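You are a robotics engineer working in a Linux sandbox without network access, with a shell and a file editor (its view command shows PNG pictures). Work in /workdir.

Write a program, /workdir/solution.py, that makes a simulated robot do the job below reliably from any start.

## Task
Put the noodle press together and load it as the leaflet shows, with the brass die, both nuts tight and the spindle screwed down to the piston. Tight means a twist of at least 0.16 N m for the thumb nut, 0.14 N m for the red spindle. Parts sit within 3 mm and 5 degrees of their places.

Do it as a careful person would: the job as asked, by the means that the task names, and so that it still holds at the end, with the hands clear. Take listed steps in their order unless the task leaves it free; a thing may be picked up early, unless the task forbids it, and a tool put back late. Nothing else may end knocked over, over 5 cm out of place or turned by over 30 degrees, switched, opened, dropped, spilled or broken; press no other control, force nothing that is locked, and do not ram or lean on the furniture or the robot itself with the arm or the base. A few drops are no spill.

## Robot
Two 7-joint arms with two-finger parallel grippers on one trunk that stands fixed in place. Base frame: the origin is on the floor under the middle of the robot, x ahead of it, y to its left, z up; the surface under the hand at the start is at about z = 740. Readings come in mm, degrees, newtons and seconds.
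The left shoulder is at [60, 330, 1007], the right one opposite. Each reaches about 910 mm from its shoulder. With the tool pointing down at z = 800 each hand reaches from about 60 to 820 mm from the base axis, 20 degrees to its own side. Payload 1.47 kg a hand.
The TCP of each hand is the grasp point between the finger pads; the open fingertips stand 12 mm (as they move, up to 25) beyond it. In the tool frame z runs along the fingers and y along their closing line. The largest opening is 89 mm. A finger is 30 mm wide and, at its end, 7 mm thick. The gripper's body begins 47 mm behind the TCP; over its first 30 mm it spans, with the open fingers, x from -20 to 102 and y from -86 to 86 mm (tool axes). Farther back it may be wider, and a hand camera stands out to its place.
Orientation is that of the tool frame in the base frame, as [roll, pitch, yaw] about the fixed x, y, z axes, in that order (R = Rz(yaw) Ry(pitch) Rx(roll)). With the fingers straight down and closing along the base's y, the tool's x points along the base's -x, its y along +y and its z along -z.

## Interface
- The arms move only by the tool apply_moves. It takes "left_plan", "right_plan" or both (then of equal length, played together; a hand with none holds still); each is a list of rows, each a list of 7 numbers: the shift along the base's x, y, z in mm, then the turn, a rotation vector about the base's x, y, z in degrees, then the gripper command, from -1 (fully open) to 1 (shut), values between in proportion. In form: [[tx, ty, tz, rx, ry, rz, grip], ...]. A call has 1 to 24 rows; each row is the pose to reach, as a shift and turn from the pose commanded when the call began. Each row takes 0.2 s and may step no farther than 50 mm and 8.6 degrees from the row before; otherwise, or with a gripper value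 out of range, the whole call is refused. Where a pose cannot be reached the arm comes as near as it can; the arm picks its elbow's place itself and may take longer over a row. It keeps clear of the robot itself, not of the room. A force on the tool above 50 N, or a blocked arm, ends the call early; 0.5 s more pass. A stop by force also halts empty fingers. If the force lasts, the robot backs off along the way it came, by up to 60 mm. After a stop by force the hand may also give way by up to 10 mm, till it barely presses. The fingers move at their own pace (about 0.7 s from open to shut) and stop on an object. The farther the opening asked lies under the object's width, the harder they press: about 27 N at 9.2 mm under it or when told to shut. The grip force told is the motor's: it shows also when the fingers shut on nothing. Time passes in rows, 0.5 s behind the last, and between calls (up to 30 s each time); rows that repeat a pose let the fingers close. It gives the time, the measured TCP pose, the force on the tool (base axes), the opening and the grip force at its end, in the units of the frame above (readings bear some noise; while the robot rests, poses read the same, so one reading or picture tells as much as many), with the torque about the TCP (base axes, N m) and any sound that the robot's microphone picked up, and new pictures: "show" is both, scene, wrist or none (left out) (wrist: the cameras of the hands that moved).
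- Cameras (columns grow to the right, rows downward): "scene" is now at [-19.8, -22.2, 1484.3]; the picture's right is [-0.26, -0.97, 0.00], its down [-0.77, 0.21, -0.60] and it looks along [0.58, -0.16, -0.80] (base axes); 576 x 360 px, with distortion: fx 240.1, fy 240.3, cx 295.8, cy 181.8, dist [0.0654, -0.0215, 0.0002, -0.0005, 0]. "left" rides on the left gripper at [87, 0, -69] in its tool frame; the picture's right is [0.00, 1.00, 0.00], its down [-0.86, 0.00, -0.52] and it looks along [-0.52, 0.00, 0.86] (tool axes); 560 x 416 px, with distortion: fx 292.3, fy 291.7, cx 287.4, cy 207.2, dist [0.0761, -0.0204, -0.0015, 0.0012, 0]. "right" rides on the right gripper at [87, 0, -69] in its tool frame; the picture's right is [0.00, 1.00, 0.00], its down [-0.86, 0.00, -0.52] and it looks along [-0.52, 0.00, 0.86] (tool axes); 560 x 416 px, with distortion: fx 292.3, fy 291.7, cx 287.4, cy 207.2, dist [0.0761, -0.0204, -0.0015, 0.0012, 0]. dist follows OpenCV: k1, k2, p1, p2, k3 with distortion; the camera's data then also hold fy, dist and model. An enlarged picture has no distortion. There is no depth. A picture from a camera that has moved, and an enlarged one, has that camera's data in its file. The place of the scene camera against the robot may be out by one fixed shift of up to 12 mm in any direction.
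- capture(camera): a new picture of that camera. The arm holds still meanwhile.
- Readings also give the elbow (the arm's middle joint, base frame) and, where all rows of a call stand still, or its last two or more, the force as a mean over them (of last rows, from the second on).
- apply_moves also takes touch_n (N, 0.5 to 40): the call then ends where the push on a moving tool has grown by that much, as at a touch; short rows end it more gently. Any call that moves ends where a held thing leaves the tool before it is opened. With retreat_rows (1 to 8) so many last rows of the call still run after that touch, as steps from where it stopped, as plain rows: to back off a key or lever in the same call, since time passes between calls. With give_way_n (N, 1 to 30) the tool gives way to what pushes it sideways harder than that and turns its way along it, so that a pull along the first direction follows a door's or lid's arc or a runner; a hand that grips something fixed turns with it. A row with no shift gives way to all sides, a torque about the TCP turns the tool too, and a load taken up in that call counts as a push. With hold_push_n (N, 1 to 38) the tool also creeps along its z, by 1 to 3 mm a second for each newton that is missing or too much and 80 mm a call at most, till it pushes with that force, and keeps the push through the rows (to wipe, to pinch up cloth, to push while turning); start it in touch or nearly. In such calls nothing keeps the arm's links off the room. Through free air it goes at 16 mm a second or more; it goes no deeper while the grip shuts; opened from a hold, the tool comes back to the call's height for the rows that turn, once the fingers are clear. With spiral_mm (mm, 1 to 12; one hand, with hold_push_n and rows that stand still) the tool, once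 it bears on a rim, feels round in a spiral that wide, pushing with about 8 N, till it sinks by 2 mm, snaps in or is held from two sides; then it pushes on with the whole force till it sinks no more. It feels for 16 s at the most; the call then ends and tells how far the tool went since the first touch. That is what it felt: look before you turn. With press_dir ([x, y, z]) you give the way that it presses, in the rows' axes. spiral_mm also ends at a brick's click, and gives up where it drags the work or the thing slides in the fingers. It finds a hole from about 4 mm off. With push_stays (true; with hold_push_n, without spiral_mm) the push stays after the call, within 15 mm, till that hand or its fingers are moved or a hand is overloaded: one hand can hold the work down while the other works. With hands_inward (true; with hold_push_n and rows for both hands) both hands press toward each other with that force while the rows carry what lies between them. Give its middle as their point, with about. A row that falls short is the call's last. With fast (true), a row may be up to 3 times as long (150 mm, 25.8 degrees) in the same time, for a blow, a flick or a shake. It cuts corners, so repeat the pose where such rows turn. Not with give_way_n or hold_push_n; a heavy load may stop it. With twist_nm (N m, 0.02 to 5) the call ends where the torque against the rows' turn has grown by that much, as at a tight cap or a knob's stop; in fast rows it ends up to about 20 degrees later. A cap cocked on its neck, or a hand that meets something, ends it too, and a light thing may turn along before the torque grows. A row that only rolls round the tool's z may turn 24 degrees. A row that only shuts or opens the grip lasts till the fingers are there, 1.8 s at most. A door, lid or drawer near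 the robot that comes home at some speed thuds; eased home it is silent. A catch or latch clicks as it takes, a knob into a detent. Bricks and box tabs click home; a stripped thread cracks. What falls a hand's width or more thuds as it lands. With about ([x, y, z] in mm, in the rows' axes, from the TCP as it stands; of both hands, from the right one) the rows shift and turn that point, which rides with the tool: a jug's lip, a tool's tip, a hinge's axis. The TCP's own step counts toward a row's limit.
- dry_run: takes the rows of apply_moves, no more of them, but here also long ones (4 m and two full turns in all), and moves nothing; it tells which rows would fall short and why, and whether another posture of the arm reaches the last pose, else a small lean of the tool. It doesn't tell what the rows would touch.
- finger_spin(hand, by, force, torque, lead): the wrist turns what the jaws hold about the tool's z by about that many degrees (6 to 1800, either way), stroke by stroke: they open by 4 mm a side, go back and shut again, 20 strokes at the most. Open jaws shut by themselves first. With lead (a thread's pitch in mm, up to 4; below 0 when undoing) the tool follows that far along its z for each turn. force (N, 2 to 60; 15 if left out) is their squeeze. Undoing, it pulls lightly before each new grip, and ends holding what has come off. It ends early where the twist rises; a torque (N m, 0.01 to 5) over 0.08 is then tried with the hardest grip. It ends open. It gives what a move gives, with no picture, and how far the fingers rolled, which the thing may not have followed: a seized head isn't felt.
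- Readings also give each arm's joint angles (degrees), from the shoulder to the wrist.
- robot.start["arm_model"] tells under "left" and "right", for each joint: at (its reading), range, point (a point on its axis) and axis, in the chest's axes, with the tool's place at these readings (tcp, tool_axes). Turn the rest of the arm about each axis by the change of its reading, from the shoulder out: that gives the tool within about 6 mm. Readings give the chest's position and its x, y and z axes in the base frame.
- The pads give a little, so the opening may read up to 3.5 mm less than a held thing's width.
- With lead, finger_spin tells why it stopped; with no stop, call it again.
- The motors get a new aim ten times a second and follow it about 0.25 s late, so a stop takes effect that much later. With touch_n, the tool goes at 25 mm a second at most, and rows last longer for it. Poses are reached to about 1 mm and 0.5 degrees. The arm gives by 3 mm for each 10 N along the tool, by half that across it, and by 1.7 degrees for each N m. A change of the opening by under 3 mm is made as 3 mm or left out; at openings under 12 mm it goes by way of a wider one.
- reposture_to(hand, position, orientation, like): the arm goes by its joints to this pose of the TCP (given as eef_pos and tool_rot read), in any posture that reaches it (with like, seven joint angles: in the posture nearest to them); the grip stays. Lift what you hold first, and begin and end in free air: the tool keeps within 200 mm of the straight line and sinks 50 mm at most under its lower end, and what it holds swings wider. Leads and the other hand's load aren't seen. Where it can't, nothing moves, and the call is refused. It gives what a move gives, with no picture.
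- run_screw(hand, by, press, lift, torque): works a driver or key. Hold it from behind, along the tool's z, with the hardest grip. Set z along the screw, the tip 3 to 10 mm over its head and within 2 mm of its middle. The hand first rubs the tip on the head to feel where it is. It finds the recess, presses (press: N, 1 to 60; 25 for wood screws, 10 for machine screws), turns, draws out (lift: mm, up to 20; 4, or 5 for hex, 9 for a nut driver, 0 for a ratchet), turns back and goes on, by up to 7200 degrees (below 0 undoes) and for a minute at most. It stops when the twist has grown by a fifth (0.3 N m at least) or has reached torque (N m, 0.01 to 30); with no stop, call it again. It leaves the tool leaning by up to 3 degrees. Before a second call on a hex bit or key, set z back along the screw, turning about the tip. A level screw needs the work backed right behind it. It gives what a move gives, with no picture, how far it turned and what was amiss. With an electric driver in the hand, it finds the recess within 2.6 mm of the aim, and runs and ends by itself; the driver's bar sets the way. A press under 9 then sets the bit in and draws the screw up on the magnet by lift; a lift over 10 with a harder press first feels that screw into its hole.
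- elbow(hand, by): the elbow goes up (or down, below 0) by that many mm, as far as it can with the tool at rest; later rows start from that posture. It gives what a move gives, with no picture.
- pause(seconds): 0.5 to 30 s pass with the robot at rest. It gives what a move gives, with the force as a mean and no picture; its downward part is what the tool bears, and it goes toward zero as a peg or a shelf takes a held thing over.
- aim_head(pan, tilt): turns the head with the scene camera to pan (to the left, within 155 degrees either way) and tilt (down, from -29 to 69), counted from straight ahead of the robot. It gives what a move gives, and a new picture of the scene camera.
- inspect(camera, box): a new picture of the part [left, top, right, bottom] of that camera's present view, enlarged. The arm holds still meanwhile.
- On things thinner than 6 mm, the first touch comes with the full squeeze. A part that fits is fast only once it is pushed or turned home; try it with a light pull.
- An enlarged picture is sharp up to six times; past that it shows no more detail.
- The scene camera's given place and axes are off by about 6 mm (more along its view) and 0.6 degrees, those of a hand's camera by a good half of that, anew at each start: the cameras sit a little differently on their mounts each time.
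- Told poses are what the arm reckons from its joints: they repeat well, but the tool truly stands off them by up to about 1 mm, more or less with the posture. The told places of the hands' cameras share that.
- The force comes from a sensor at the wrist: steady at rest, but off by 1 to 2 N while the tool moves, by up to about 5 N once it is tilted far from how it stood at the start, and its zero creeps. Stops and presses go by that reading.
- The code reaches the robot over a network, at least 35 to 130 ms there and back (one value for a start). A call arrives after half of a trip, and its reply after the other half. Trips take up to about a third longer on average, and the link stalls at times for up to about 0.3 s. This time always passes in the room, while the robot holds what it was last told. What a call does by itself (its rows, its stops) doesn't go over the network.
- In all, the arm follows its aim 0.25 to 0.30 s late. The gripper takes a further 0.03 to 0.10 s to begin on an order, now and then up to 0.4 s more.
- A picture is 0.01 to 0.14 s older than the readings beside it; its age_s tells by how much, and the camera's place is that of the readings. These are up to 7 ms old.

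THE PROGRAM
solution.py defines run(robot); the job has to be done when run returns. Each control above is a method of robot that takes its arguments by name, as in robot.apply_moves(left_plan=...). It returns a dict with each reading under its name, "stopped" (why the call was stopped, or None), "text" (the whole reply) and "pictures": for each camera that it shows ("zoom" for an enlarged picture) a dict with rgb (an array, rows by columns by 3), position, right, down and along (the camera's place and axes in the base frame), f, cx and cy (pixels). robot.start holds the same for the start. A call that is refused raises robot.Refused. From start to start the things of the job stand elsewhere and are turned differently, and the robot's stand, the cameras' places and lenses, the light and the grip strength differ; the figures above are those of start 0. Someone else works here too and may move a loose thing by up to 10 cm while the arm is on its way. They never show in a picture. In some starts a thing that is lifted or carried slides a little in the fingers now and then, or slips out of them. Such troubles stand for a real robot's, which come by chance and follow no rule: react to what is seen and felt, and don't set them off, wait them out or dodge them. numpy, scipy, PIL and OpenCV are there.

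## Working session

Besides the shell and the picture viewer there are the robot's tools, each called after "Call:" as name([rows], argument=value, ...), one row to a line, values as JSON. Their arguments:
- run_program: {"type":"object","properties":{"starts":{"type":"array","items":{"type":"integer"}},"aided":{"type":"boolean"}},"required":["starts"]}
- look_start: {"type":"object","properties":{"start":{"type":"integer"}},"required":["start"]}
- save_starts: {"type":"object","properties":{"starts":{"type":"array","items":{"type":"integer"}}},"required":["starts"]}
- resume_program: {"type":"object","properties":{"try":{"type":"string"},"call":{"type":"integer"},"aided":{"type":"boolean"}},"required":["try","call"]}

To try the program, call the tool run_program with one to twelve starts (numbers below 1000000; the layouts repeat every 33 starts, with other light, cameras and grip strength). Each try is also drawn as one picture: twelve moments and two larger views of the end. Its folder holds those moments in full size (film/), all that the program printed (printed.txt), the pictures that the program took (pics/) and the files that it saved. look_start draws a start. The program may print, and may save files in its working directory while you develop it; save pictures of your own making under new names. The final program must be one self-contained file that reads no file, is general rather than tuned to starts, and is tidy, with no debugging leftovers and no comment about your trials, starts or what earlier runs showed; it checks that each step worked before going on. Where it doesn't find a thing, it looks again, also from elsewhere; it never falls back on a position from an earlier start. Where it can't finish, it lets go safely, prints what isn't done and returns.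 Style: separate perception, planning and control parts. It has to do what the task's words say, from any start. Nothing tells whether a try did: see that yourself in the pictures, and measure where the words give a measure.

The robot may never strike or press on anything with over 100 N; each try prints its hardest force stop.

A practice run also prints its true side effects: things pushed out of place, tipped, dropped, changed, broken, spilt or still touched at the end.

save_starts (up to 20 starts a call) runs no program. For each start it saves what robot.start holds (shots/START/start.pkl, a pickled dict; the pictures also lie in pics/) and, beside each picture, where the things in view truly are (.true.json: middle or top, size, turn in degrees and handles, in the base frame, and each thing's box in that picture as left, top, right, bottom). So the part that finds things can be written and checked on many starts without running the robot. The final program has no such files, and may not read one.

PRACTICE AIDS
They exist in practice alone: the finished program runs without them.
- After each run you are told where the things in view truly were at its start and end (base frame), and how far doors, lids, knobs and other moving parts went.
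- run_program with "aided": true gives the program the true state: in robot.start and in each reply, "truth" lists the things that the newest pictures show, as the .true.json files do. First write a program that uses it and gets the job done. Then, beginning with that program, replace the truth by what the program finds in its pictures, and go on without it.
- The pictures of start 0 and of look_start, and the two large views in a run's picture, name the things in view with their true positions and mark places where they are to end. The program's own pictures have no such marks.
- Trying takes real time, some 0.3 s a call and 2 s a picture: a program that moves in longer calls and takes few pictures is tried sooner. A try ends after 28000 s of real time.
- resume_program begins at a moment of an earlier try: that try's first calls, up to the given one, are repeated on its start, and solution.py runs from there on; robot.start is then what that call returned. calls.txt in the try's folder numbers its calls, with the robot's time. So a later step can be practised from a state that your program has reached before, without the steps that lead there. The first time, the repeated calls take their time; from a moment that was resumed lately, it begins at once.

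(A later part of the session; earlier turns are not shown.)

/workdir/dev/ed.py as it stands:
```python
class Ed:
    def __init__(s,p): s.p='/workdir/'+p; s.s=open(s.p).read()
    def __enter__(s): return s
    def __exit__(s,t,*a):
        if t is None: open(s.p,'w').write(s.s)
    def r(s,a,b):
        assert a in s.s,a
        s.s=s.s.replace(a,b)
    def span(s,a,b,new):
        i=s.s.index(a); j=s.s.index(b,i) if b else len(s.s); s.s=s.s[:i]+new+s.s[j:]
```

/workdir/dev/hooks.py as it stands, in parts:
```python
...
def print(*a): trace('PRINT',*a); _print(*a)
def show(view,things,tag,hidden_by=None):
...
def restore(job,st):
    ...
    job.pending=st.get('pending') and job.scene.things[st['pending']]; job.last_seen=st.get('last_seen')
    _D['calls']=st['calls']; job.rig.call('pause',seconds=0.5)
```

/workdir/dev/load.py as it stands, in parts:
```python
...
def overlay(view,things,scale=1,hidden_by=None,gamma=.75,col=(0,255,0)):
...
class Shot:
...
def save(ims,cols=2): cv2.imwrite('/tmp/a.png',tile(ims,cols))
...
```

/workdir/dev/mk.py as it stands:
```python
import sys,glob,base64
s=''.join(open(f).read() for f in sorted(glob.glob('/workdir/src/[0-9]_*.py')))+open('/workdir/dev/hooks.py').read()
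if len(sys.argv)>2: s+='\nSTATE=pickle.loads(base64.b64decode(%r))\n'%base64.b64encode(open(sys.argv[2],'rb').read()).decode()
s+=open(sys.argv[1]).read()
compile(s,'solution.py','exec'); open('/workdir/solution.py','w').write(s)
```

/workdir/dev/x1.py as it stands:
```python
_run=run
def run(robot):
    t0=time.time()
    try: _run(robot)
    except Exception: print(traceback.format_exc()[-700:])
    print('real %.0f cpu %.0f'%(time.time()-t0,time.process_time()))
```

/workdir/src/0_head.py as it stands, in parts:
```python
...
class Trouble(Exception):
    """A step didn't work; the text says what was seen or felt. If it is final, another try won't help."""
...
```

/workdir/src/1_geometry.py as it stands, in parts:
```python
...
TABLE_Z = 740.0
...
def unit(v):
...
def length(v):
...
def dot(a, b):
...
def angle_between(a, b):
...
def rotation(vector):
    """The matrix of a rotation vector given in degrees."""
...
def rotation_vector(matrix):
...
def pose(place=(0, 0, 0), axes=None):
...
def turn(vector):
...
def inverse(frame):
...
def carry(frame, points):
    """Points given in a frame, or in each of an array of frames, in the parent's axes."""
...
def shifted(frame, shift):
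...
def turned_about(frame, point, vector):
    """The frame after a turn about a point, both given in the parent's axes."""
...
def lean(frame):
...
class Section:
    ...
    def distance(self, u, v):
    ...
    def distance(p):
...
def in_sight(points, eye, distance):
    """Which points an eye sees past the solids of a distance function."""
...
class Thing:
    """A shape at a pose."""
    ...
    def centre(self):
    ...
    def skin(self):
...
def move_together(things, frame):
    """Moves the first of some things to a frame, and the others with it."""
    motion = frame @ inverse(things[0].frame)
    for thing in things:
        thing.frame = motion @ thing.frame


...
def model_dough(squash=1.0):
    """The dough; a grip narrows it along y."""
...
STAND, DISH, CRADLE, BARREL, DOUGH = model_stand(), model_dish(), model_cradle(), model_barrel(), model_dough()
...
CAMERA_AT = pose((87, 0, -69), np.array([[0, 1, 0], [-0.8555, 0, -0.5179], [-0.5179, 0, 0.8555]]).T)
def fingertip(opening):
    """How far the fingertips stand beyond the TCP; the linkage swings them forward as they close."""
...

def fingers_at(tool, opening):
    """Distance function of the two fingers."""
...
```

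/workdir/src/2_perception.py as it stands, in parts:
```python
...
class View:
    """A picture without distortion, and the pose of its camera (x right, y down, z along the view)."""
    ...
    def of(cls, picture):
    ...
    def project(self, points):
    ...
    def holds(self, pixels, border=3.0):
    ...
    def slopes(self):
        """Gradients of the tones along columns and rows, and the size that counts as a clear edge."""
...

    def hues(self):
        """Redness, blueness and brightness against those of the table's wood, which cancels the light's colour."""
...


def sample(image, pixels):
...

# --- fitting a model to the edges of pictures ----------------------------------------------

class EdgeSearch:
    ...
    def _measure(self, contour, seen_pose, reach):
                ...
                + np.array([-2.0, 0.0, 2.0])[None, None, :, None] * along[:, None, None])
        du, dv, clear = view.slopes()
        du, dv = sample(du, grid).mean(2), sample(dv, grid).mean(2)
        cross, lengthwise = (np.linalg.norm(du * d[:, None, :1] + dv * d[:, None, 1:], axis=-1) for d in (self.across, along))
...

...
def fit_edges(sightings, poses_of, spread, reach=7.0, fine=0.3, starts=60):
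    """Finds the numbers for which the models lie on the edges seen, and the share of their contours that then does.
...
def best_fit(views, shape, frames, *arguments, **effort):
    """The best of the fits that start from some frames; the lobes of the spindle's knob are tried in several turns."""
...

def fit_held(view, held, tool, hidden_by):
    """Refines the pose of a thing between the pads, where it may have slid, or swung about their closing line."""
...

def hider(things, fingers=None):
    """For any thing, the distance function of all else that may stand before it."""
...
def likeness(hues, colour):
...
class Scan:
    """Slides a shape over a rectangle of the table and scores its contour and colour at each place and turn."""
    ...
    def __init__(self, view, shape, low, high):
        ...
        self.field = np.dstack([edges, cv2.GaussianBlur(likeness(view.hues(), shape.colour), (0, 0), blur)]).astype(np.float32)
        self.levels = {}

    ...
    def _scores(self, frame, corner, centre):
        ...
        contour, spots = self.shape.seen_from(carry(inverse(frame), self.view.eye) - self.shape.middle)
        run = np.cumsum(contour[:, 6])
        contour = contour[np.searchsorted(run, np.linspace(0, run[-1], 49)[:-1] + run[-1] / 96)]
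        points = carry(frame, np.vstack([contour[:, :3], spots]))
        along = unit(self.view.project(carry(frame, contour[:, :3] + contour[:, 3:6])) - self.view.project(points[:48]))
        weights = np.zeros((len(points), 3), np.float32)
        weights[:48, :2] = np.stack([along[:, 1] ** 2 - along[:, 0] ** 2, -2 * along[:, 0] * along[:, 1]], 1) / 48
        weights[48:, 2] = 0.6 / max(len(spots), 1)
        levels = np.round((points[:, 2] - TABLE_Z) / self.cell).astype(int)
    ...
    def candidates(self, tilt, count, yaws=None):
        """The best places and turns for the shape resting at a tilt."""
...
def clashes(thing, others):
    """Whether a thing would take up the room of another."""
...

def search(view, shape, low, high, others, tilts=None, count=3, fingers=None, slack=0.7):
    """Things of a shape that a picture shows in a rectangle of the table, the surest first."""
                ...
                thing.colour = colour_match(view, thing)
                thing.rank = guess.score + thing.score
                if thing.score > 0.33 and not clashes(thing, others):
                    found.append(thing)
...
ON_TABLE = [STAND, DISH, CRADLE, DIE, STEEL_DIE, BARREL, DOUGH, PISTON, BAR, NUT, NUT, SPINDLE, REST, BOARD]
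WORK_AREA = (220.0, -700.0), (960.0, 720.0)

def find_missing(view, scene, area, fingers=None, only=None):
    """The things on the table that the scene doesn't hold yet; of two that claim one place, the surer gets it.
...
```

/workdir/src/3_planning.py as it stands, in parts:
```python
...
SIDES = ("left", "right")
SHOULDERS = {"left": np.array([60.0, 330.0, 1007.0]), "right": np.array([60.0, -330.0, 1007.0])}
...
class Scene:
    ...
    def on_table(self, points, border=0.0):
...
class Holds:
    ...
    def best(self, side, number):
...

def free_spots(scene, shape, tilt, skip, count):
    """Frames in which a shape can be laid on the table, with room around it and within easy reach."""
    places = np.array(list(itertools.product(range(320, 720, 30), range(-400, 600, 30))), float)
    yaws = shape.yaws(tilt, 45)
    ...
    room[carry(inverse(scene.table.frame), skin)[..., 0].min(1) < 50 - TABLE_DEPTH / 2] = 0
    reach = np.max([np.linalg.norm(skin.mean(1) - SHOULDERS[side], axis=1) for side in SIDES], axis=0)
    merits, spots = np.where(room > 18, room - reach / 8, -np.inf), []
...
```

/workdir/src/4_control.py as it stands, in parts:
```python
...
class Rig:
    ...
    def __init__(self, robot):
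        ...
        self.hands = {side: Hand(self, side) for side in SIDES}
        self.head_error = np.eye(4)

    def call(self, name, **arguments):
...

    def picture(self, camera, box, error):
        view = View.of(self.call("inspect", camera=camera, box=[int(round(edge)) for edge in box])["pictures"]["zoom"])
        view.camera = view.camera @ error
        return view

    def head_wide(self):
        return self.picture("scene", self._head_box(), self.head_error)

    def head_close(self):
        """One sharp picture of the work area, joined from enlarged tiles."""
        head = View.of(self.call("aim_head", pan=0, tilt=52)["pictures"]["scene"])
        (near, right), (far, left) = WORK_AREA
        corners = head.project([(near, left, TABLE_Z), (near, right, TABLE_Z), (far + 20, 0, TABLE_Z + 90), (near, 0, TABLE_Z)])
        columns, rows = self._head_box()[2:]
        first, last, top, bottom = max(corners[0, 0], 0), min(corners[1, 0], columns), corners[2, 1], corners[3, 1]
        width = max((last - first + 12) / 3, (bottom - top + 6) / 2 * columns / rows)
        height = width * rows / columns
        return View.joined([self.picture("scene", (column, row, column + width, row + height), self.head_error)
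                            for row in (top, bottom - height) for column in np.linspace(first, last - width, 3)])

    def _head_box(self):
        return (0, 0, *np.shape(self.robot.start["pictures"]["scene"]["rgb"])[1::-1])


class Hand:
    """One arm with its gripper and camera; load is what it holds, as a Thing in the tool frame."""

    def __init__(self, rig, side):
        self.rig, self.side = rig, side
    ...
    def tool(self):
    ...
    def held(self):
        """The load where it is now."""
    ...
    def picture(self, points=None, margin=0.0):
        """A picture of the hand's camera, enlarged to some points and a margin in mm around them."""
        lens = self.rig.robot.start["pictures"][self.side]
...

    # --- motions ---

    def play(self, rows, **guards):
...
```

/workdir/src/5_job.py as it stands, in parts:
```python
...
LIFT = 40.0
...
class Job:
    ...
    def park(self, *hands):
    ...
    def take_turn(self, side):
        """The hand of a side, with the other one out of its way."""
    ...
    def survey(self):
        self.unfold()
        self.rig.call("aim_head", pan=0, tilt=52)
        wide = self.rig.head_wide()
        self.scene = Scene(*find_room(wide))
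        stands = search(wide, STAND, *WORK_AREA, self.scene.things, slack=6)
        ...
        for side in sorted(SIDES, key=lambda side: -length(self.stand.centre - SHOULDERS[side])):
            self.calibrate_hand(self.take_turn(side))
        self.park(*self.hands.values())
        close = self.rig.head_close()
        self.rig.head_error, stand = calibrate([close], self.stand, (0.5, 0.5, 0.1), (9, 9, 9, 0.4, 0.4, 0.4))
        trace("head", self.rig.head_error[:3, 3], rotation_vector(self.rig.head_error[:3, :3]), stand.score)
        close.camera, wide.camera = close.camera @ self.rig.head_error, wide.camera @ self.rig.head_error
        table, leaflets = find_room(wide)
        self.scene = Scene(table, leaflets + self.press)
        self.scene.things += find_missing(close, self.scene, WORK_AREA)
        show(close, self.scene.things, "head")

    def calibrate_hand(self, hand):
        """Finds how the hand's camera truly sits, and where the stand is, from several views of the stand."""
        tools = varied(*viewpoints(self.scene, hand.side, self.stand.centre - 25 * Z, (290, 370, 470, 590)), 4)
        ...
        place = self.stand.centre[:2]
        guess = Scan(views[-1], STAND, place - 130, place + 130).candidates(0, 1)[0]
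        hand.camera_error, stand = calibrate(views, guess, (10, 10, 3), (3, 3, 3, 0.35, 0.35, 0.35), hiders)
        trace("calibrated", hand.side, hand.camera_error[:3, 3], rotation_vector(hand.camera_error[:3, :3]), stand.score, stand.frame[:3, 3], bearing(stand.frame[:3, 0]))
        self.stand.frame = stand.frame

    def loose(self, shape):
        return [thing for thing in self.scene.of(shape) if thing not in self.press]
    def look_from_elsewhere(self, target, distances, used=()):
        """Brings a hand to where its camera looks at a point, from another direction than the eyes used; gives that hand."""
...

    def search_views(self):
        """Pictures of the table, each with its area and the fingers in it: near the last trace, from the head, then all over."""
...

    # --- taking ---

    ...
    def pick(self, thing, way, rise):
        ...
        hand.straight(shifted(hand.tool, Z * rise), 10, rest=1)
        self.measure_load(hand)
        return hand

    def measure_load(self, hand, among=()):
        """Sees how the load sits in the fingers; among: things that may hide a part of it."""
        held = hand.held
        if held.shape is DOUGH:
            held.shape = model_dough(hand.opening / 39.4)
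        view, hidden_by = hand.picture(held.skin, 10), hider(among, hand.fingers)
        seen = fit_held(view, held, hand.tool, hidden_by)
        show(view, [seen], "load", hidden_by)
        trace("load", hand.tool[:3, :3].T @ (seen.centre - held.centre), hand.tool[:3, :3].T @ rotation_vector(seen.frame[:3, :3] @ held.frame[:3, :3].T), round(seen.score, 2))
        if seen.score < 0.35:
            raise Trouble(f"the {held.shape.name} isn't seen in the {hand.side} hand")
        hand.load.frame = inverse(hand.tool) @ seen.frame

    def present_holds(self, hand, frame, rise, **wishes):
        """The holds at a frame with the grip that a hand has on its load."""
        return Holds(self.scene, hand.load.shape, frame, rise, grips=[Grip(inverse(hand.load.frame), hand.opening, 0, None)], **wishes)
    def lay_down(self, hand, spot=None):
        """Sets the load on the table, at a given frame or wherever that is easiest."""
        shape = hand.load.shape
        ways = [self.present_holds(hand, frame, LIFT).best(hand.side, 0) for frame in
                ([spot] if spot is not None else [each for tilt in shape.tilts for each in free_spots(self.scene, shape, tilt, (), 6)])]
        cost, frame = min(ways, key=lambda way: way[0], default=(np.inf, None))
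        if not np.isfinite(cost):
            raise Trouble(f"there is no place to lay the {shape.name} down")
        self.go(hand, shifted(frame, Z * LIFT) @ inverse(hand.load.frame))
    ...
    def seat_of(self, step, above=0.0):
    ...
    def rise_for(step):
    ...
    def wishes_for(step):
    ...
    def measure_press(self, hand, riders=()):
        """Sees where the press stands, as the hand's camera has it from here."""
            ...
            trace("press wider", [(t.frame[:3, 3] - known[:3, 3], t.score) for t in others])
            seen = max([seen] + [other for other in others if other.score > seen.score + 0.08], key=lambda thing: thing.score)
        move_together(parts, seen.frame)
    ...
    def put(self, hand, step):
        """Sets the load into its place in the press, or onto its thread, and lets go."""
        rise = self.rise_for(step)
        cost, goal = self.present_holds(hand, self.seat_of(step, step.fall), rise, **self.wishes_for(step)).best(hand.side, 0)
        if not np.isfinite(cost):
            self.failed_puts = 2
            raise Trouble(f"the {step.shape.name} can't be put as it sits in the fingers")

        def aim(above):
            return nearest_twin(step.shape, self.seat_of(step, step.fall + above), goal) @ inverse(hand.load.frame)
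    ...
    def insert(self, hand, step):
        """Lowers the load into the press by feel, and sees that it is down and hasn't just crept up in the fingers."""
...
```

```bash
cd /workdir; python3 - <<'E'
import sys; sys.path.insert(0,'dev')
from ed import Ed
with Ed('src/1_geometry.py') as e:
    e.r('''    motion = frame @ inverse(things[0].frame)
    for thing''','''    motion = frame @ np.linalg.inv(things[0].frame)
    motion = pose(motion[:3, 3], rotation(rotation_vector(motion[:3, :3])))
    for thing''')
    e.r('''def fingers_at(''','''def grip_depth(load, opening):
    """How far in from the pads' borders a thing in the tool frame still bears on them."""
    across, back = (grid.ravel() for grid in np.mgrid[-15:15.1:1.5, 0:30:1.0])
    gaps = [load.distance(np.stack([across, np.full(len(back), side * (opening / 2 - 1)), fingertip(opening) - back], 1)) for side in (-1, 1)]
    return min(np.minimum(15 - np.abs(across), back)[gap < max(gap.min(), 0) + 0.7].max() for gap in gaps)


def fingers_at(''')
with Ed('src/2_perception.py') as e:
    e.r('''    def hues(self):''','''    def edge_field(self, blur):
        """The directions of the edges as doubled angles, spread over some pixels; a clear edge has a size near 1."""
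        du, dv, clear = self.slopes()
        uu, vv, uv = ((a * b).sum(-1) for a, b in ((du, du), (dv, dv), (du, dv)))
        edges = cv2.GaussianBlur(np.dstack([uu - vv, 2 * uv]) / (uu + vv + (1.3 * clear) ** 2)[..., None], (0, 0), blur)
        edges *= 0.8 * math.hypot(blur, 1.0)
        return (edges / np.maximum(np.linalg.norm(edges, axis=-1, keepdims=True), 1.0)).astype(np.float32)

    def hues(self):''')
    e.span('''        du, dv, clear = view.slopes()
        uu, vv''','''        self.levels = {}''','''        self.field = np.dstack([view.edge_field(blur), cv2.GaussianBlur(likeness(view.hues(), shape.colour), (0, 0), blur)])
''')
    e.r('''        run = np.cumsum(contour[:, 6])
        contour = contour[np.searchsorted(run, np.linspace(0, run[-1], 49)[:-1] + run[-1] / 96)]
''','''        contour = thinned(contour, 48)
''')
    e.r('''        weights[:48, :2] = np.stack([along[:, 1] ** 2 - along[:, 0] ** 2, -2 * along[:, 0] * along[:, 1]], 1) / 48
''','''        weights[:48, :2] = doubled(along) / 48
''')
    e.r('''# --- fitting a model''','''def doubled(along):
    """What View.edge_field holds on edges that run in these directions."""
    return np.stack([along[..., 1] ** 2 - along[..., 0] ** 2, -2 * along[..., 0] * along[..., 1]], -1)


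def thinned(contour, count):
    """So many points of a contour, each standing for the same weight."""
    run = np.cumsum(contour[:, 6])
    return contour[np.searchsorted(run, (np.arange(count) + 0.5) * run[-1] / count)]


# --- fitting a model''')
    e.span('def fit_held(','def hider(','''def slid_guesses(view, held, tool, count):
    """The likeliest frames of a thing that may have slid far between the pads and swung about their closing line."""
    shape, axes = held.shape, tool[:3, :3]
    field = view.edge_field(1.4 * view.f / length(held.centre - view.eye))
    shifts = np.array([(x, 0, z) for x in np.arange(-30, 31, 2.5) for z in np.arange(-15, 56, 2.5)]) @ axes.T
    guesses = []
    for angle in range(-90, 91, 6):
        frame = turned_about(held.frame, carry(tool, Z * 12.0), axes[:, 1] * angle)
        eye = carry(inverse(shifted(frame, 15 * axes[:, 2])), view.eye)
        contour = thinned(shape.contour(eye), 150)
        contour = contour[in_sight(contour[:, :3], eye, shape.distance)]
        pixels, ahead = (view.project(carry(frame, contour[:, :3] + way * contour[:, 3:6]) + shifts[:, None]) for way in (0, 0.5))
        scores = (dot(sample(field, pixels), doubled(unit(ahead - pixels))) * view.holds(pixels)).mean(1)
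        guesses.append((scores.max(), shifted(frame, shifts[scores.argmax()])))
    return [frame for _, frame in sorted(guesses, key=lambda guess: -guess[0])[:count]]


def fit_held(view, held, tool, hidden_by):
    """Refines the pose of a thing between the pads; it stays near the one known unless another fits clearly better."""
    near, far = (best_fit([view], held.shape, frames, (2.5, 0.8, 3, 1.2, 4, 1.2), hidden_by, tool[:3, :3], reach=9.0)
                 for frames in ([held.frame], slid_guesses(view, held, tool, 2)))
    return far if far.score > near.score + 0.1 else near


def calibrate(views, guesses, stand_spread, error_spread, hiders=None):
    """The error of a camera's told pose, and the stand's pose, from views of the stand and guesses of its frame."""
    def error_of(numbers):
        return pose(numbers[3:6], rotation(numbers[6:]))

    def from_guess(guess):
        def frame_of(numbers):
            return shifted(guess @ turn(Z * numbers[2]), (numbers[0], numbers[1], 0))
        numbers, support = fit_edges([(view, STAND, hidden_by) for view, hidden_by in zip(views, hiders or [None] * len(views))],
                                     lambda n: [inverse(view.camera @ error_of(n)) @ frame_of(n) for view in views],
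                                     (*stand_spread, *error_spread), 16.0, 0.25, 120)
        return error_of(numbers), Thing(STAND, frame_of(numbers), support)
    return max(map(from_guess, guesses), key=lambda result: result[1].score)


''')
    e.r('''                thing.rank = guess.score + thing.score
''','''                thing.rank = guess.score + thing.score + 0.12 * (tilt == shape.tilts[0])
''')
    e.span('def find_missing(',None,'''def find_missing(view, scene):
    """The things on the table that the scene doesn't hold yet; of two that claim one place, the surer gets it."""
    missing = collections.Counter(ON_TABLE) - collections.Counter(thing.shape for thing in scene.things)
    claims = [thing for shape, count in missing.items()
              for thing in search(view, shape, *WORK_AREA, scene.things, count=count + 2, slack=1)]
    found = []
    for thing in sorted(claims, key=lambda thing: -thing.rank):
        if (missing[thing.shape] and thing.rank + thing.colour > 1.7 and thing.colour > 0.15 and scene.on_table(thing.centre[None])
                and not clashes(thing, found)):
            missing[thing.shape] -= 1
            found.append(thing)
            trace("   found", thing.shape.name, thing.centre, round(lean(thing.frame)), thing.score, thing.rank, thing.colour)
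    return found


def suspects(view, shape, area, scene, fingers, count):
    """Places in a rectangle of the table that deserve a closer look for a shape, however it may lie."""
    found = []
    for thing in search(view, shape, *area, scene.things, shape.tilts, 3, fingers, slack=1, least=0.25):
        if scene.on_table(thing.centre[None]) and all(
                other.shape is not shape or length(other.centre - thing.centre) > 20 for other in found + scene.phantoms):
            found.append(thing)
    return found[:count]
''')
    e.r("count=3, fingers=None, slack=0.7):","count=3, fingers=None, slack=0.7, least=0.33):")
    e.r("thing.score > 0.33 and not clashes","thing.score > least and not clashes")
with Ed('src/4_control.py') as e:
    e.span('    def picture(self, camera, box','    def head_close(','''    def picture(self, camera, box, error):
        view = View.of(self.call("inspect", camera=camera, box=[int(round(edge)) for edge in box])["pictures"]["zoom"])
        view.camera = view.camera @ error
        return view

    def size_of(self, camera):
        return np.array(np.shape(self.robot.start["pictures"][camera]["rgb"])[1::-1], float)

    def enlarged(self, camera, frame, error, points=None, margin=0.0):
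        """A picture of a camera that stands at a frame, enlarged to some points and a margin in mm around them."""
        lens, size = self.robot.start["pictures"][camera], self.size_of(camera)
        if points is None:
            return self.picture(camera, (0, 0, *size), error)
        seen = carry(inverse(frame), points)
        depths = np.maximum(seen[:, 2:], 30.0)
        pixels = np.clip((lens["cx"], lens["cy"]) + lens["f"] * seen[:, :2] / depths, 0, size)
        span = np.ptp(pixels, axis=0) + 2 * (margin + 3) * lens["f"] / depths.min()
        half = size * np.clip((span / size).max(), 1 / 6, 1) / 2
        middle = np.clip((pixels.min(0) + pixels.max(0)) / 2, half, size - half)
        return self.picture(camera, np.append(middle - half, middle + half), error)

    def head_picture(self, points=None, margin=0.0):
        return self.enlarged("scene", self.head.camera @ self.head_error, self.head_error, points, margin)

    def aim_head(self):
        self.head = View.of(self.call("aim_head", pan=0, tilt=52)["pictures"]["scene"])

''')
    e.r('''        head = View.of(self.call("aim_head", pan=0, tilt=52)["pictures"]["scene"])
        (near''','''        (near''')
    e.r("corners = head.project(","corners = self.head.project(")
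    e.r("columns, rows = self._head_box()[2:]",'columns, rows = self.size_of("scene")')
    e.span('\n    def _head_box','\n\nclass Hand','')
    e.r("self.head_error = np.eye(4)","self.head, self.head_error = None, np.eye(4)")
    e.span('''        """A picture of the hand's camera, enlarged''','\n    # --- motions','''        return self.rig.enlarged(self.side, self.tool @ CAMERA_AT @ self.camera_error, self.camera_error, points, margin)
''')
with Ed('src/5_job.py') as e:
    e.r('''        self.rig.call("aim_head", pan=0, tilt=52)
        wide = self.rig.head_wide()
''','''        self.rig.aim_head()
        wide = self.rig.head_picture()
''')
    e.span('''        self.rig.head_error, stand = calibrate''','''        trace("head"''','''        self.calibrate_head(close)
''')
    e.span('''        trace("head"''','''        close.camera, wide''','')
    e.r("find_missing(close, self.scene, WORK_AREA)","find_missing(close, self.scene)")
    e.r('''    def calibrate_hand(''','''    def calibrate_head(self, view):
        """Finds how the head's camera truly sits from where it sees the stand."""
        place = self.stand.frame[:2, 3]
        seen = Scan(view, STAND, place - 50, place + 50).candidates(0, 1)[0]
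        rough = inverse(view.camera) @ shifted(view.camera, self.stand.frame[:3, 3] - seen.frame[:3, 3])
        results = []
        for ahead in (-12, 0, 12):
            first = rough @ pose(ahead * unit(carry(inverse(view.camera), self.stand.centre)))
            error, stand = calibrate([View(view.rgb, view.camera @ first, view.f, *view.centre)], [self.stand.frame],
                                     (0.5, 0.5, 0.1), (6, 6, 7, 0.4, 0.4, 0.4))
            results.append((stand.score, first @ error))
        self.rig.head_error = max(results, key=lambda result: result[0])[1]
        trace("head", self.rig.head_error[:3, 3], rotation_vector(self.rig.head_error[:3, :3]), [round(r[0], 2) for r in results])

    def calibrate_hand(''')
    e.span('''        guess = Scan(views[-1]''','''        trace("calibrated''','''        guesses = [Scan(view, STAND, place - 130, place + 130).candidates(0, 1)[0].frame for view in views]
        error, stand = calibrate(views, guesses, (8, 8, 2), (3.5, 3.5, 6, 0.35, 0.35, 0.35), hiders)
        hand.camera_error = hand.camera_error @ error
''')
    e.r('''        self.stand.frame = stand.frame
''','''        self.stand.frame = stand.frame
        return stand.score > 0.42
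''')
    e.r('''            self.calibrate_hand(self.take_turn(side))
''','''            if not any(self.calibrate_hand(self.take_turn(side)) for _ in range(3)):
                print(f"the {side} camera sees the stand poorly")
''')
    e.r('''        """Finds how the hand's camera truly sits, and where the stand is, from several views of the stand."""''','''        """Finds how the hand's camera truly sits, and where the stand is, from several views; tells whether they agree."""''')
    e.span('    def search_views(','    # --- taking ---','''    def lookouts(self):
        """Goes from one view of the table to the next: near the last trace, from the head, then all over.

        Each gives a picture, the rectangle to search in it, the camera's way to enlarge, and the fingers in view.
        """
        near = self.stand.centre if self.last_seen is None else self.last_seen
        places = [carry(self.stand.frame, (x, y, 0))[:2] for x, y in ((0, 130), (0, -130), (170, 0), (-170, 0))]
        places += list(itertools.product((380, 600, 800), range(-480, 600, 260)))
        places.sort(key=lambda place: length(place - near[:2]))
        for place in ([] if self.last_seen is None else [near[:2]]) + [None] + places:
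            if place is None:
                self.park(*self.hands.values())
                yield self.rig.head_close(), WORK_AREA, self.rig.head_picture, None
            elif self.scene.on_table(np.array([[*place, TABLE_Z]])):
                hand = self.look_from_elsewhere(np.append(place, TABLE_Z), (330, 420, 520))
                if hand:
                    yield hand.picture(), (np.subtract(place, 220), np.add(place, 220)), hand.picture, hand.fingers

    def find(self, shape):
        """Makes sure that a loose thing of a shape is known, and looks for one that has just gone missing."""
        if self.loose(shape) and self.last_seen is None:
            return
        for count, (view, area, enlarge, fingers) in enumerate(self.lookouts()):
            show(view, [], "search")
            for suspect in suspects(view, shape, area, self.scene, fingers, 3):
                close, place = enlarge(suspect.skin, 25), suspect.centre[:2]
                found = search(close, shape, place - 25, place + 25, self.scene.things, shape.tilts, 1, fingers, slack=1.5)[:1]
                trace("   suspect", suspect.centre, suspect.score, suspect.rank, [(round(lean(t.frame)), round(t.score, 2), round(t.rank, 2), round(t.colour, 2)) for t in found])
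                show(close, found, "suspect")
                if found and found[0].score > (0.5 if count < 7 else 0.4):
                    self.scene.things += found
                    self.last_seen = None
                    return
            if count > 0 and self.loose(shape):
                self.last_seen = None
                return
        raise Trouble(f"the {shape.name} is nowhere to be seen", final=True)

''')
    e.r('''        self.measure_load(hand)
        return hand

    def measure_load''','''        self.measure_load(hand)
        if grip_depth(hand.load, hand.opening) < 4.5:
            self.lay_down(hand)
            raise Trouble(f"the {thing.shape.name} slid to the edge of the fingers")
        return hand

    def measure_load''')
    e.r('''        """Sees how the load sits in the fingers; among: things that may hide a part of it."""''','''        """Sees how the load sits in the fingers, and gives how far it has slid; among: things that may hide a part of it."""''')
    e.r("hand.picture(held.skin, 10), hider(among","hand.picture(held.skin, 16), hider(among")
    e.r('''        hand.load.frame = inverse(hand.tool) @ seen.frame

''','''        hand.load.frame = inverse(hand.tool) @ seen.frame
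        return max(length(seen.centre - held.centre), angle_between(seen.frame[:3, 2], held.frame[:3, 2]))

''')
    e.r("round(seen.score, 2))\n        if seen.score < 0.35:\n            raise Trouble(f\"the {held","round(seen.score, 2), 'depth', grip_depth(Thing(seen.shape, inverse(hand.tool) @ seen.frame), hand.opening))\n        if seen.score < 0.35:\n            raise Trouble(f\"the {held")
    e.r("if other.score > seen.score + 0.08]","if other.score > max(seen.score + 0.08, 0.38)]")
    e.span('''        rise = self.rise_for(step)
        cost, goal''','''        if not np.isfinite(cost):
            self.failed''','''        rise = self.rise_for(step)
        for extra in (0, 4, 8) if step.shape is DOUGH else (0,):
            cost, goal = self.present_holds(hand, self.seat_of(step, step.fall + extra), rise, **self.wishes_for(step)).best(hand.side, 0)
            if np.isfinite(cost):
                step = step._replace(fall=step.fall + extra, narrows=[narrow - extra for narrow in step.narrows])
                break
''')
    e.r('''        if not np.isfinite(cost):
            self.failed_puts = 2''','''        else:
            self.failed_puts = 2''')
    e.r('''        self.measure_load(hand)
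        self.measure_press(hand)
        self.failed_puts += 1''','''        if self.measure_load(hand) > 8:
            raise Trouble(f"the {step.shape.name} has slid in the fingers")
        self.measure_press(hand)
        self.failed_puts += 1''')
    e.span('''        ways = [self.present_holds(hand, frame, LIFT)''','''        cost, frame = min(ways''','''        spots = [spot] if spot is not None else [each for tilt in shape.tilts for each in free_spots(self.scene, shape, tilt, (), 5, hand.held.centre)]
        ways = [self.present_holds(hand, frame, LIFT).best(hand.side, 0) for frame in spots]
        ways = [(cost + length(frame[:3, 3] - hand.held.centre) / 60 + 3 * (abs(lean(frame) - shape.tilts[0]) > 10), frame) for cost, frame in ways]
''')
with Ed('src/3_planning.py') as e:
    e.r("def free_spots(scene, shape, tilt, skip, count):","def free_spots(scene, shape, tilt, skip, count, near=None):")
    e.r('''with room around it and within easy reach."""''','''with room around it, and near a point or within both hands' reach."""''')
    e.r("range(320, 720, 30), range(-400, 600, 30)","range(320, 800, 30), range(-520, 600, 30)")
    e.r("np.linalg.norm(skin.mean(1) - SHOULDERS[side], axis=1) for side in SIDES]","np.linalg.norm(skin.mean(1) - point, axis=1) for point in (SHOULDERS.values() if near is None else [near])]")
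with Ed('dev/hooks.py') as e:
    e.r("job.rig.call('pause',seconds=0.5)","job.rig.aim_head()")
E
cat > dev/c2.py <<'E'
exec(open('/workdir/dev/load.py').read())
trace=lambda *a:0
ims=[]
for run,n in (('024_start3',29),('024_start3',30),('024_start3',32),('024_start3',3),('024_start3',14),('024_start4',29),('024_start4',28),('022_start2',4),('024_start4',40)):
    s=Shot(run,n)
    if not s.held: print('no',run,n); continue
    if run.endswith('3') and n in(30,32): s.held=Thing(BARREL,s.tool@Shot(run,29).load.frame)
    if s.held.shape is DOUGH: s.held.shape=model_dough(s.opening/39.4)
    t0=time.time(); seen=fit_held(s.view,s.held,s.tool,hider([],s.fingers)); t=time.time()-t0
    print(run,n,seen.shape.name,s.tool[:3,:3].T@(seen.centre-s.held.centre),s.tool[:3,:3].T@rotation_vector(seen.frame[:3,:3]@s.held.frame[:3,:3].T),round(seen.score,2),round(t,2),grip_depth(Thing(seen.shape,inverse(s.tool)@seen.frame),s.opening))
    ims.append(cv2.resize(overlay(s.view,[seen],hidden_by=s.fingers),None,fx=.75,fy=.75,interpolation=cv2.INTER_AREA))
save(ims,3)
E
python3 dev/c2.py
```

```text
024_start3 29 barrel [-0.03 -0.26 29.68] [-0.24 -0.51 -0.  ] 0.75 0.52 8.0
024_start3 30 barrel [ 6.33  0.32 29.47] [-0.37 12.17  0.04] 0.78 0.51 9.0
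024_start3 32 barrel [17.28  0.1  23.06] [-0.38 56.96  0.2 ] 0.59 0.51 6.0
024_start3 3 dish [ 0.38  0.36 -0.17] [-0.09 -0.87 -0.01] 0.75 0.56 6.0
024_start3 14 cradle [-0.8  -0.12 -0.63] [-0.45 -0.47  0.29] 0.66 0.56 5.0
no 024_start4 29
no 024_start4 28
022_start2 4 thumb nut [ 1.04 -0.27  3.42] [-0.14 -0.24  0.04] 0.47 0.51 6.0
no 024_start4 40
```

View /tmp/a.png

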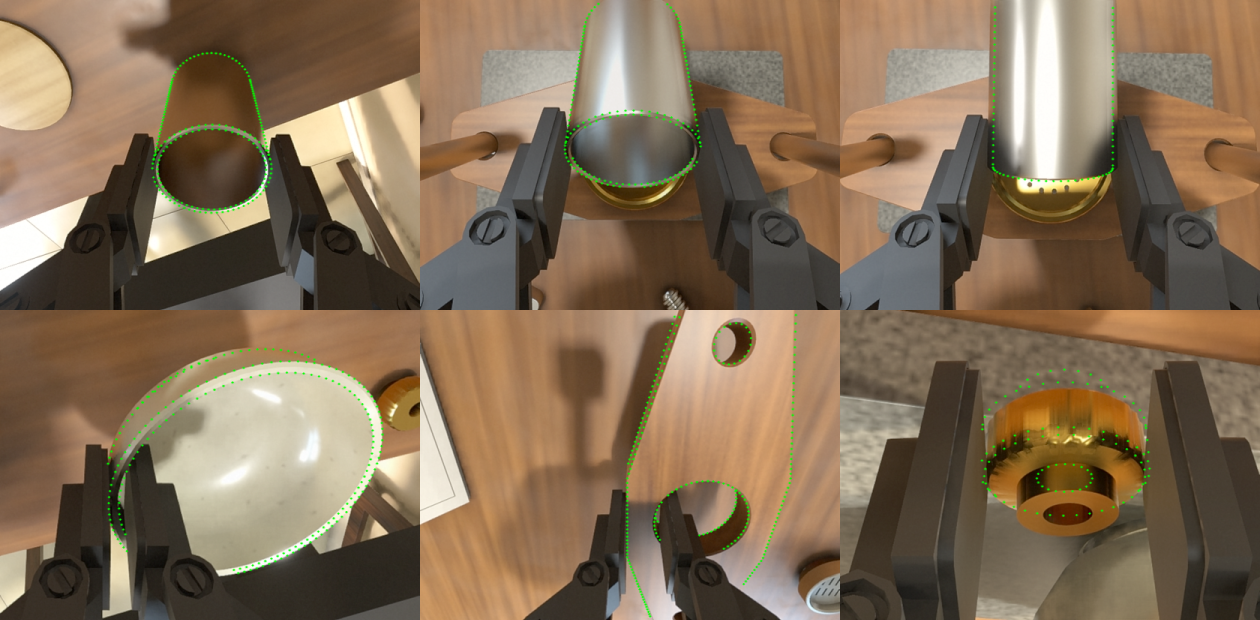

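```bash
cd /workdir; python3 - <<'E'
import sys; sys.path.insert(0,'dev')
from ed import Ed
with Ed('src/1_geometry.py') as e:
    e.r("    return min(np.minimum(15 - np.abs(across), back)[gap < max(gap.min(), 0) + 0.7]","    return max(np.minimum(15 - np.abs(across), back)[gap < max(gap.min(), 0) + 1.0]")
with Ed('src/5_job.py') as e:
    e.r('''        self.measure_load(hand)
        if grip_depth(hand.load, hand.opening) < 4.5:
            self.lay_down(hand)
            raise Trouble(f"the {thing.shape.name} slid to the edge of the fingers")''','''        if self.measure_load(hand) > 12 or grip_depth(hand.load, hand.opening) < 4.5:
            self.lay_down(hand)
            raise Trouble(f"the {thing.shape.name} slid in the fingers and is taken anew")''')
E
python3 dev/mk.py dev/x1.py
```

```text
(no output)
```

Call:
run_program(starts=[0,1,3,4,7,8], aided=true)

```text
start 0: the program ran to its end; ended at 581 s after 328 calls; force stops 0; side effects: none; picture: runs/025_start0/film.png
truly, at the start (base frame, mm): noodle press stand middle [527.0, -68.0, 847.0], turned -38.0 degrees; noodle dish middle [409.0, 132.0, 759.0], turned -108.0 degrees; wooden cradle middle [597.0, 170.0, 748.0], turned 113.0 degrees; brass die middle [427.0, 242.0, 750.0], turned -3.0 degrees; steel barrel middle [350.0, 17.0, 775.0], turned -12.0 degrees; rice dough middle [606.0, -266.0, 766.0], turned 71.0 degrees; piston middle [326.0, -216.0, 757.0], turned -176.0 degrees; cross bar middle [430.0, -273.0, 749.0], turned -83.0 degrees; thumb nut middle [457.0, -500.0, 748.0], turned -42.0 degrees; thumb nut middle [326.0, -95.0, 748.0], turned -90.0 degrees; red spindle middle [296.0, -316.0, 756.0], turned 177.0 degrees; spindle rest middle [504.0, -440.0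, 755.0], turned -100.0 degrees; dough board middle [325.0, -423.0, 742.0], turned -100.0 degrees; slotted steel die middle [451.0, 316.0, 750.0], turned -100.0 degrees
truly, at the end (base frame, mm): noodle press stand middle [527.0, -68.0, 847.0], turned -38.0 degrees; noodle dish middle [528.0, -68.0, 783.0], turned -117.0 degrees; wooden cradle middle [527.0, -68.0, 824.0], turned 142.0 degrees; brass die middle [527.0, -68.0, 834.0], turned -116.0 degrees; steel barrel middle [528.0, -68.0, 872.0], turned -49.0 degrees; rice dough middle [527.0, -69.0, 863.0], turned 95.0 degrees; piston middle [528.0, -69.0, 907.0], turned -135.0 degrees; cross bar middle [527.0, -69.0, 936.0], turned 142.0 degrees; thumb nut middle [457.0, -500.0, 748.0], turned -42.0 degrees; thumb nut middle [490.0, -391.0, 754.0], turned 123.0 degrees; red spindle middle [296.0, -316.0, 756.0], turned 177.0 degrees
setback: the fingers didn't close on the dish
setback: the dish lies differently than seen before
setback: the thumb nut slipped in the left hand
setback: the thumb nut doesn't sit in its place
setback: no hand can bring the thumb nut to its place
setback: no hand can bring the thumb nut to its place
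setback: no hand can bring the thumb nut to its place
setback: no hand can bring the thumb nut to its place
setback: no hand can bring the thumb nut to its place
setback: no hand can bring the thumb nut to its place
setback: no hand can bring the thumb nut to its place
setback: no hand can bring the thumb nut to its place
stopped: no hand can bring the thumb nut to its place
not done: thumb nut, thumb nut, spindle
real 1013 cpu 157

start 1: the program ran to its end; ended at 1174 s after 622 calls; force stops 0; side effects: none; picture: runs/025_start1/film.png
truly, at the start (base frame, mm): noodle press stand middle [629.0, -6.0, 847.0], turned -89.0 degrees; noodle dish middle [601.0, 199.0, 759.0], turned 17.0 degrees; wooden cradle middle [783.0, 218.0, 748.0], turned 76.0 degrees; brass die middle [582.0, 326.0, 750.0], turned 0.0 degrees; steel barrel middle [747.0, -302.0, 775.0], turned 0.0 degrees; rice dough middle [490.0, -331.0, 771.0], turned -49.0 degrees; piston middle [475.0, -95.0, 757.0], turned 19.0 degrees; cross bar middle [592.0, -252.0, 749.0], turned -101.0 degrees; thumb nut middle [450.0, -179.0, 748.0], turned -20.0 degrees; thumb nut middle [725.0, -166.0, 748.0], turned 46.0 degrees; red spindle middle [576.0, -433.0, 756.0], turned -29.0 degrees; dough board middle [469.0, -354.0, 742.0], turned -91.0 degrees; slotted steel die middle [598.0, 406.0, 750.0], turned -100.0 degrees; spindle rest middle [653.0, -350.0, 755.0], turned -100.0 degrees
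truly, at the end (base frame, mm): noodle press stand middle [629.0, -6.0, 847.0], turned -89.0 degrees; noodle dish middle [629.0, -7.0, 783.0], turned -55.0 degrees; wooden cradle middle [630.0, -7.0, 824.0], turned 91.0 degrees; brass die middle [630.0, -7.0, 834.0], turned -75.0 degrees; steel barrel middle [631.0, -7.0, 872.0], turned 45.0 degrees; piston middle [631.0, -7.0, 907.0], turned -41.0 degrees; cross bar middle [629.0, -6.0, 936.0], turned -88.0 degrees; thumb nut middle [631.0, -86.0, 950.0], turned 14.0 degrees; thumb nut middle [628.0, 74.0, 950.0], turned -29.0 degrees; red spindle middle [629.0, -6.0, 958.0], turned 144.0 degrees
the thumb nut is tight at 0.28 N m
the thumb nut is tight at 0.29 N m
the spindle is tight at 0.24 N m
the press is put together and loaded
real 2355 cpu 89

start 3: the program ran to its end; ended at 1313 s after 752 calls; force stops 0; side effects: none; picture: runs/025_start3/film.png
truly, at the start (base frame, mm): noodle press stand middle [599.0, -52.0, 847.0], turned -11.0 degrees; noodle dish middle [474.0, 117.0, 759.0], turned -22.0 degrees; wooden cradle middle [638.0, 249.0, 748.0], turned 87.0 degrees; brass die middle [466.0, 255.0, 750.0], turned -114.0 degrees; steel barrel middle [383.0, -497.0, 775.0], turned -174.0 degrees; rice dough middle [752.0, -225.0, 766.0], turned 140.0 degrees; piston middle [576.0, -499.0, 757.0], turned -47.0 degrees; cross bar middle [443.0, -228.0, 749.0], turned -127.0 degrees; thumb nut middle [485.0, -524.0, 748.0], turned 89.0 degrees; thumb nut middle [422.0, -6.0, 748.0], turned -10.0 degrees; red spindle middle [617.0, -200.0, 756.0], turned -162.0 degrees; dough board middle [447.0, -390.0, 742.0], turned -94.0 degrees; spindle rest middle [628.0, -388.0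, 755.0], turned -94.0 degrees; noodle press leaflet middle [886.0, 56.0, 873.0], turned -93.0 degrees; slotted steel die middle [497.0, 359.0, 750.0], turned -94.0 degrees
truly, at the end (base frame, mm): noodle press stand middle [599.0, -52.0, 847.0], turned -11.0 degrees; noodle dish middle [601.0, -52.0, 783.0], turned 0.0 degrees; wooden cradle middle [599.0, -52.0, 824.0], turned 169.0 degrees; brass die middle [600.0, -52.0, 834.0], turned -155.0 degrees; steel barrel middle [599.0, -53.0, 872.0], turned -111.0 degrees; rice dough middle [601.0, -52.0, 863.0], turned 158.0 degrees; piston middle [599.0, -52.0, 907.0], turned 1.0 degrees; cross bar middle [599.0, -52.0, 936.0], turned 169.0 degrees; thumb nut middle [677.0, -67.0, 950.0], turned -76.0 degrees; thumb nut middle [520.0, -37.0, 950.0], turned -17.0 degrees; red spindle middle [599.0, -52.0, 957.0], turned -100.0 degrees
setback: the cradle slipped in the left hand
setback: the thumb nut slipped in the right hand
the thumb nut is tight at 0.29 N m
the thumb nut is tight at 0.29 N m
the spindle is tight at 0.46 N m
the press is put together and loaded
real 2682 cpu 88

start 4: the program ran to its end; ended at 1069 s after 560 calls; force stops 0; side effects: none; picture: runs/025_start4/film.png
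truly, at the start (base frame, mm): noodle press stand middle [504.0, -104.0, 847.0], turned -101.0 degrees; noodle dish middle [340.0, -124.0, 759.0], turned 76.0 degrees; wooden cradle middle [600.0, 140.0, 748.0], turned -73.0 degrees; brass die middle [442.0, 169.0, 750.0], turned 133.0 degrees; steel barrel middle [368.0, -225.0, 775.0], turned 57.0 degrees; rice dough middle [347.0, -467.0, 769.0], turned 50.0 degrees; piston middle [626.0, -462.0, 757.0], turned -141.0 degrees; cross bar middle [600.0, -291.0, 749.0], turned 167.0 degrees; thumb nut middle [616.0, -190.0, 748.0], turned 168.0 degrees; thumb nut middle [598.0, -370.0, 748.0], turned 59.0 degrees; red spindle middle [371.0, -331.0, 756.0], turned -42.0 degrees; dough board middle [397.0, -448.0, 742.0], turned -79.0 degrees; spindle rest middle [517.0, -445.0, 755.0], turned -102.0 degrees; slotted steel die middle [486.0, 312.0, 750.0], turned -102.0 degrees; noodle press leaflet middle [793.0, -80.0, 873.0], turned -102.0 degrees
truly, at the end (base frame, mm): noodle press stand middle [504.0, -103.0, 847.0], turned -101.0 degrees; noodle dish middle [503.0, -103.0, 783.0], turned 109.0 degrees; wooden cradle middle [504.0, -104.0, 824.0], turned -101.0 degrees; brass die middle [505.0, -104.0, 834.0], turned 108.0 degrees; steel barrel middle [506.0, -103.0, 872.0], turned 60.0 degrees; piston middle [506.0, -103.0, 907.0], turned -92.0 degrees; cross bar middle [504.0, -103.0, 936.0], turned -102.0 degrees; thumb nut middle [520.0, -25.0, 950.0], turned 152.0 degrees; thumb nut middle [489.0, -182.0, 950.0], turned 71.0 degrees; red spindle middle [371.0, -331.0, 756.0], turned -42.0 degrees
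the thumb nut is tight at 0.31 N m
the thumb nut is tight at 0.33 N m
setback: the spindle isn't where it was seen
setback: the spindle is nowhere to be seen
stopped: the spindle is nowhere to be seen
not done: spindle
real 2007 cpu 111

start 7: the program ran to its end; ended at 1153 s after 643 calls; force stops 0; side effects: none; picture: runs/025_start7/film.png
truly, at the start (base frame, mm): noodle press stand middle [534.0, 280.0, 847.0], turned -69.0 degrees; noodle dish middle [351.0, 393.0, 759.0], turned -7.0 degrees; wooden cradle middle [513.0, 578.0, 748.0], turned 137.0 degrees; brass die middle [322.0, 515.0, 750.0], turned -59.0 degrees; steel barrel middle [662.0, 309.0, 775.0], turned 25.0 degrees; rice dough middle [629.0, -154.0, 766.0], turned 108.0 degrees; piston middle [375.0, 242.0, 757.0], turned -52.0 degrees; cross bar middle [557.0, 98.0, 749.0], turned 24.0 degrees; thumb nut middle [441.0, 29.0, 748.0], turned 14.0 degrees; thumb nut middle [721.0, 139.0, 748.0], turned -67.0 degrees; red spindle middle [701.0, -132.0, 756.0], turned 92.0 degrees; slotted steel die middle [333.0, 618.0, 750.0], turned -75.0 degrees; dough board middle [526.0, -106.0, 742.0], turned -75.0 degrees
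truly, at the end (base frame, mm): noodle press stand middle [532.0, 279.0, 847.0], turned -70.0 degrees; noodle dish middle [532.0, 278.0, 783.0], turned -122.0 degrees; wooden cradle middle [532.0, 279.0, 824.0], turned 111.0 degrees; brass die middle [533.0, 279.0, 834.0], turned -113.0 degrees; steel barrel middle [533.0, 279.0, 872.0], turned 0.0 degrees; piston middle [533.0, 279.0, 907.0], turned -47.0 degrees; cross bar middle [533.0, 279.0, 936.0], turned -70.0 degrees; thumb nut middle [560.0, 204.0, 950.0], turned 49.0 degrees; thumb nut middle [505.0, 354.0, 950.0], turned -77.0 degrees; red spindle middle [533.0, 279.0, 958.0], turned -94.0 degrees
setback: the cross bar doesn't go in; it stays 11 mm too high
the thumb nut is tight at 0.28 N m
the thumb nut is tight at 0.32 N m
the spindle is tight at 0.26 N m
the press is put together and loaded
real 2265 cpu 96

start 8: the program ran to its end; ended at 1220 s after 622 calls; force stops 0; side effects: none; picture: runs/025_start8/film.png
truly, at the start (base frame, mm): noodle press stand middle [554.0, -67.0, 847.0], turned -29.0 degrees; noodle dish middle [614.0, 97.0, 759.0], turned -93.0 degrees; wooden cradle middle [714.0, 308.0, 748.0], turned 135.0 degrees; brass die middle [506.0, 121.0, 750.0], turned 148.0 degrees; steel barrel middle [444.0, -271.0, 775.0], turned -40.0 degrees; rice dough middle [457.0, -191.0, 766.0], turned 41.0 degrees; piston middle [599.0, -222.0, 757.0], turned -99.0 degrees; cross bar middle [408.0, -537.0, 749.0], turned -33.0 degrees; thumb nut middle [370.0, -331.0, 748.0], turned -48.0 degrees; thumb nut middle [730.0, -405.0, 748.0], turned 160.0 degrees; red spindle middle [550.0, -346.0, 756.0], turned -86.0 degrees; dough board middle [387.0, -416.0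, 742.0], turned -100.0 degrees; spindle rest middle [567.0, -432.0, 755.0], turned -100.0 degrees; slotted steel die middle [509.0, 324.0, 750.0], turned -100.0 degrees
truly, at the end (base frame, mm): noodle press stand middle [554.0, -68.0, 847.0], turned -29.0 degrees; noodle dish middle [555.0, -68.0, 783.0], turned -123.0 degrees; wooden cradle middle [554.0, -68.0, 824.0], turned 151.0 degrees; brass die middle [554.0, -69.0, 834.0], turned 110.0 degrees; steel barrel middle [555.0, -68.0, 872.0], turned -39.0 degrees; rice dough middle [556.0, -70.0, 863.0], turned 55.0 degrees; piston middle [555.0, -68.0, 907.0], turned -83.0 degrees; cross bar middle [554.0, -67.0, 936.0], turned -29.0 degrees; thumb nut middle [484.0, -29.0, 950.0], turned 49.0 degrees; thumb nut middle [624.0, -106.0, 950.0], turned 160.0 degrees; red spindle middle [554.0, -67.0, 957.0], turned -117.0 degrees
setback: the brass die slipped in the left hand
setback: the thumb nut slipped in the right hand
the thumb nut is tight at 0.29 N m
the thumb nut is tight at 0.30 N m
setback: the spindle slipped in the left hand
the spindle is tight at 0.25 N m
the press is put together and loaded
real 2507 cpu 178
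```

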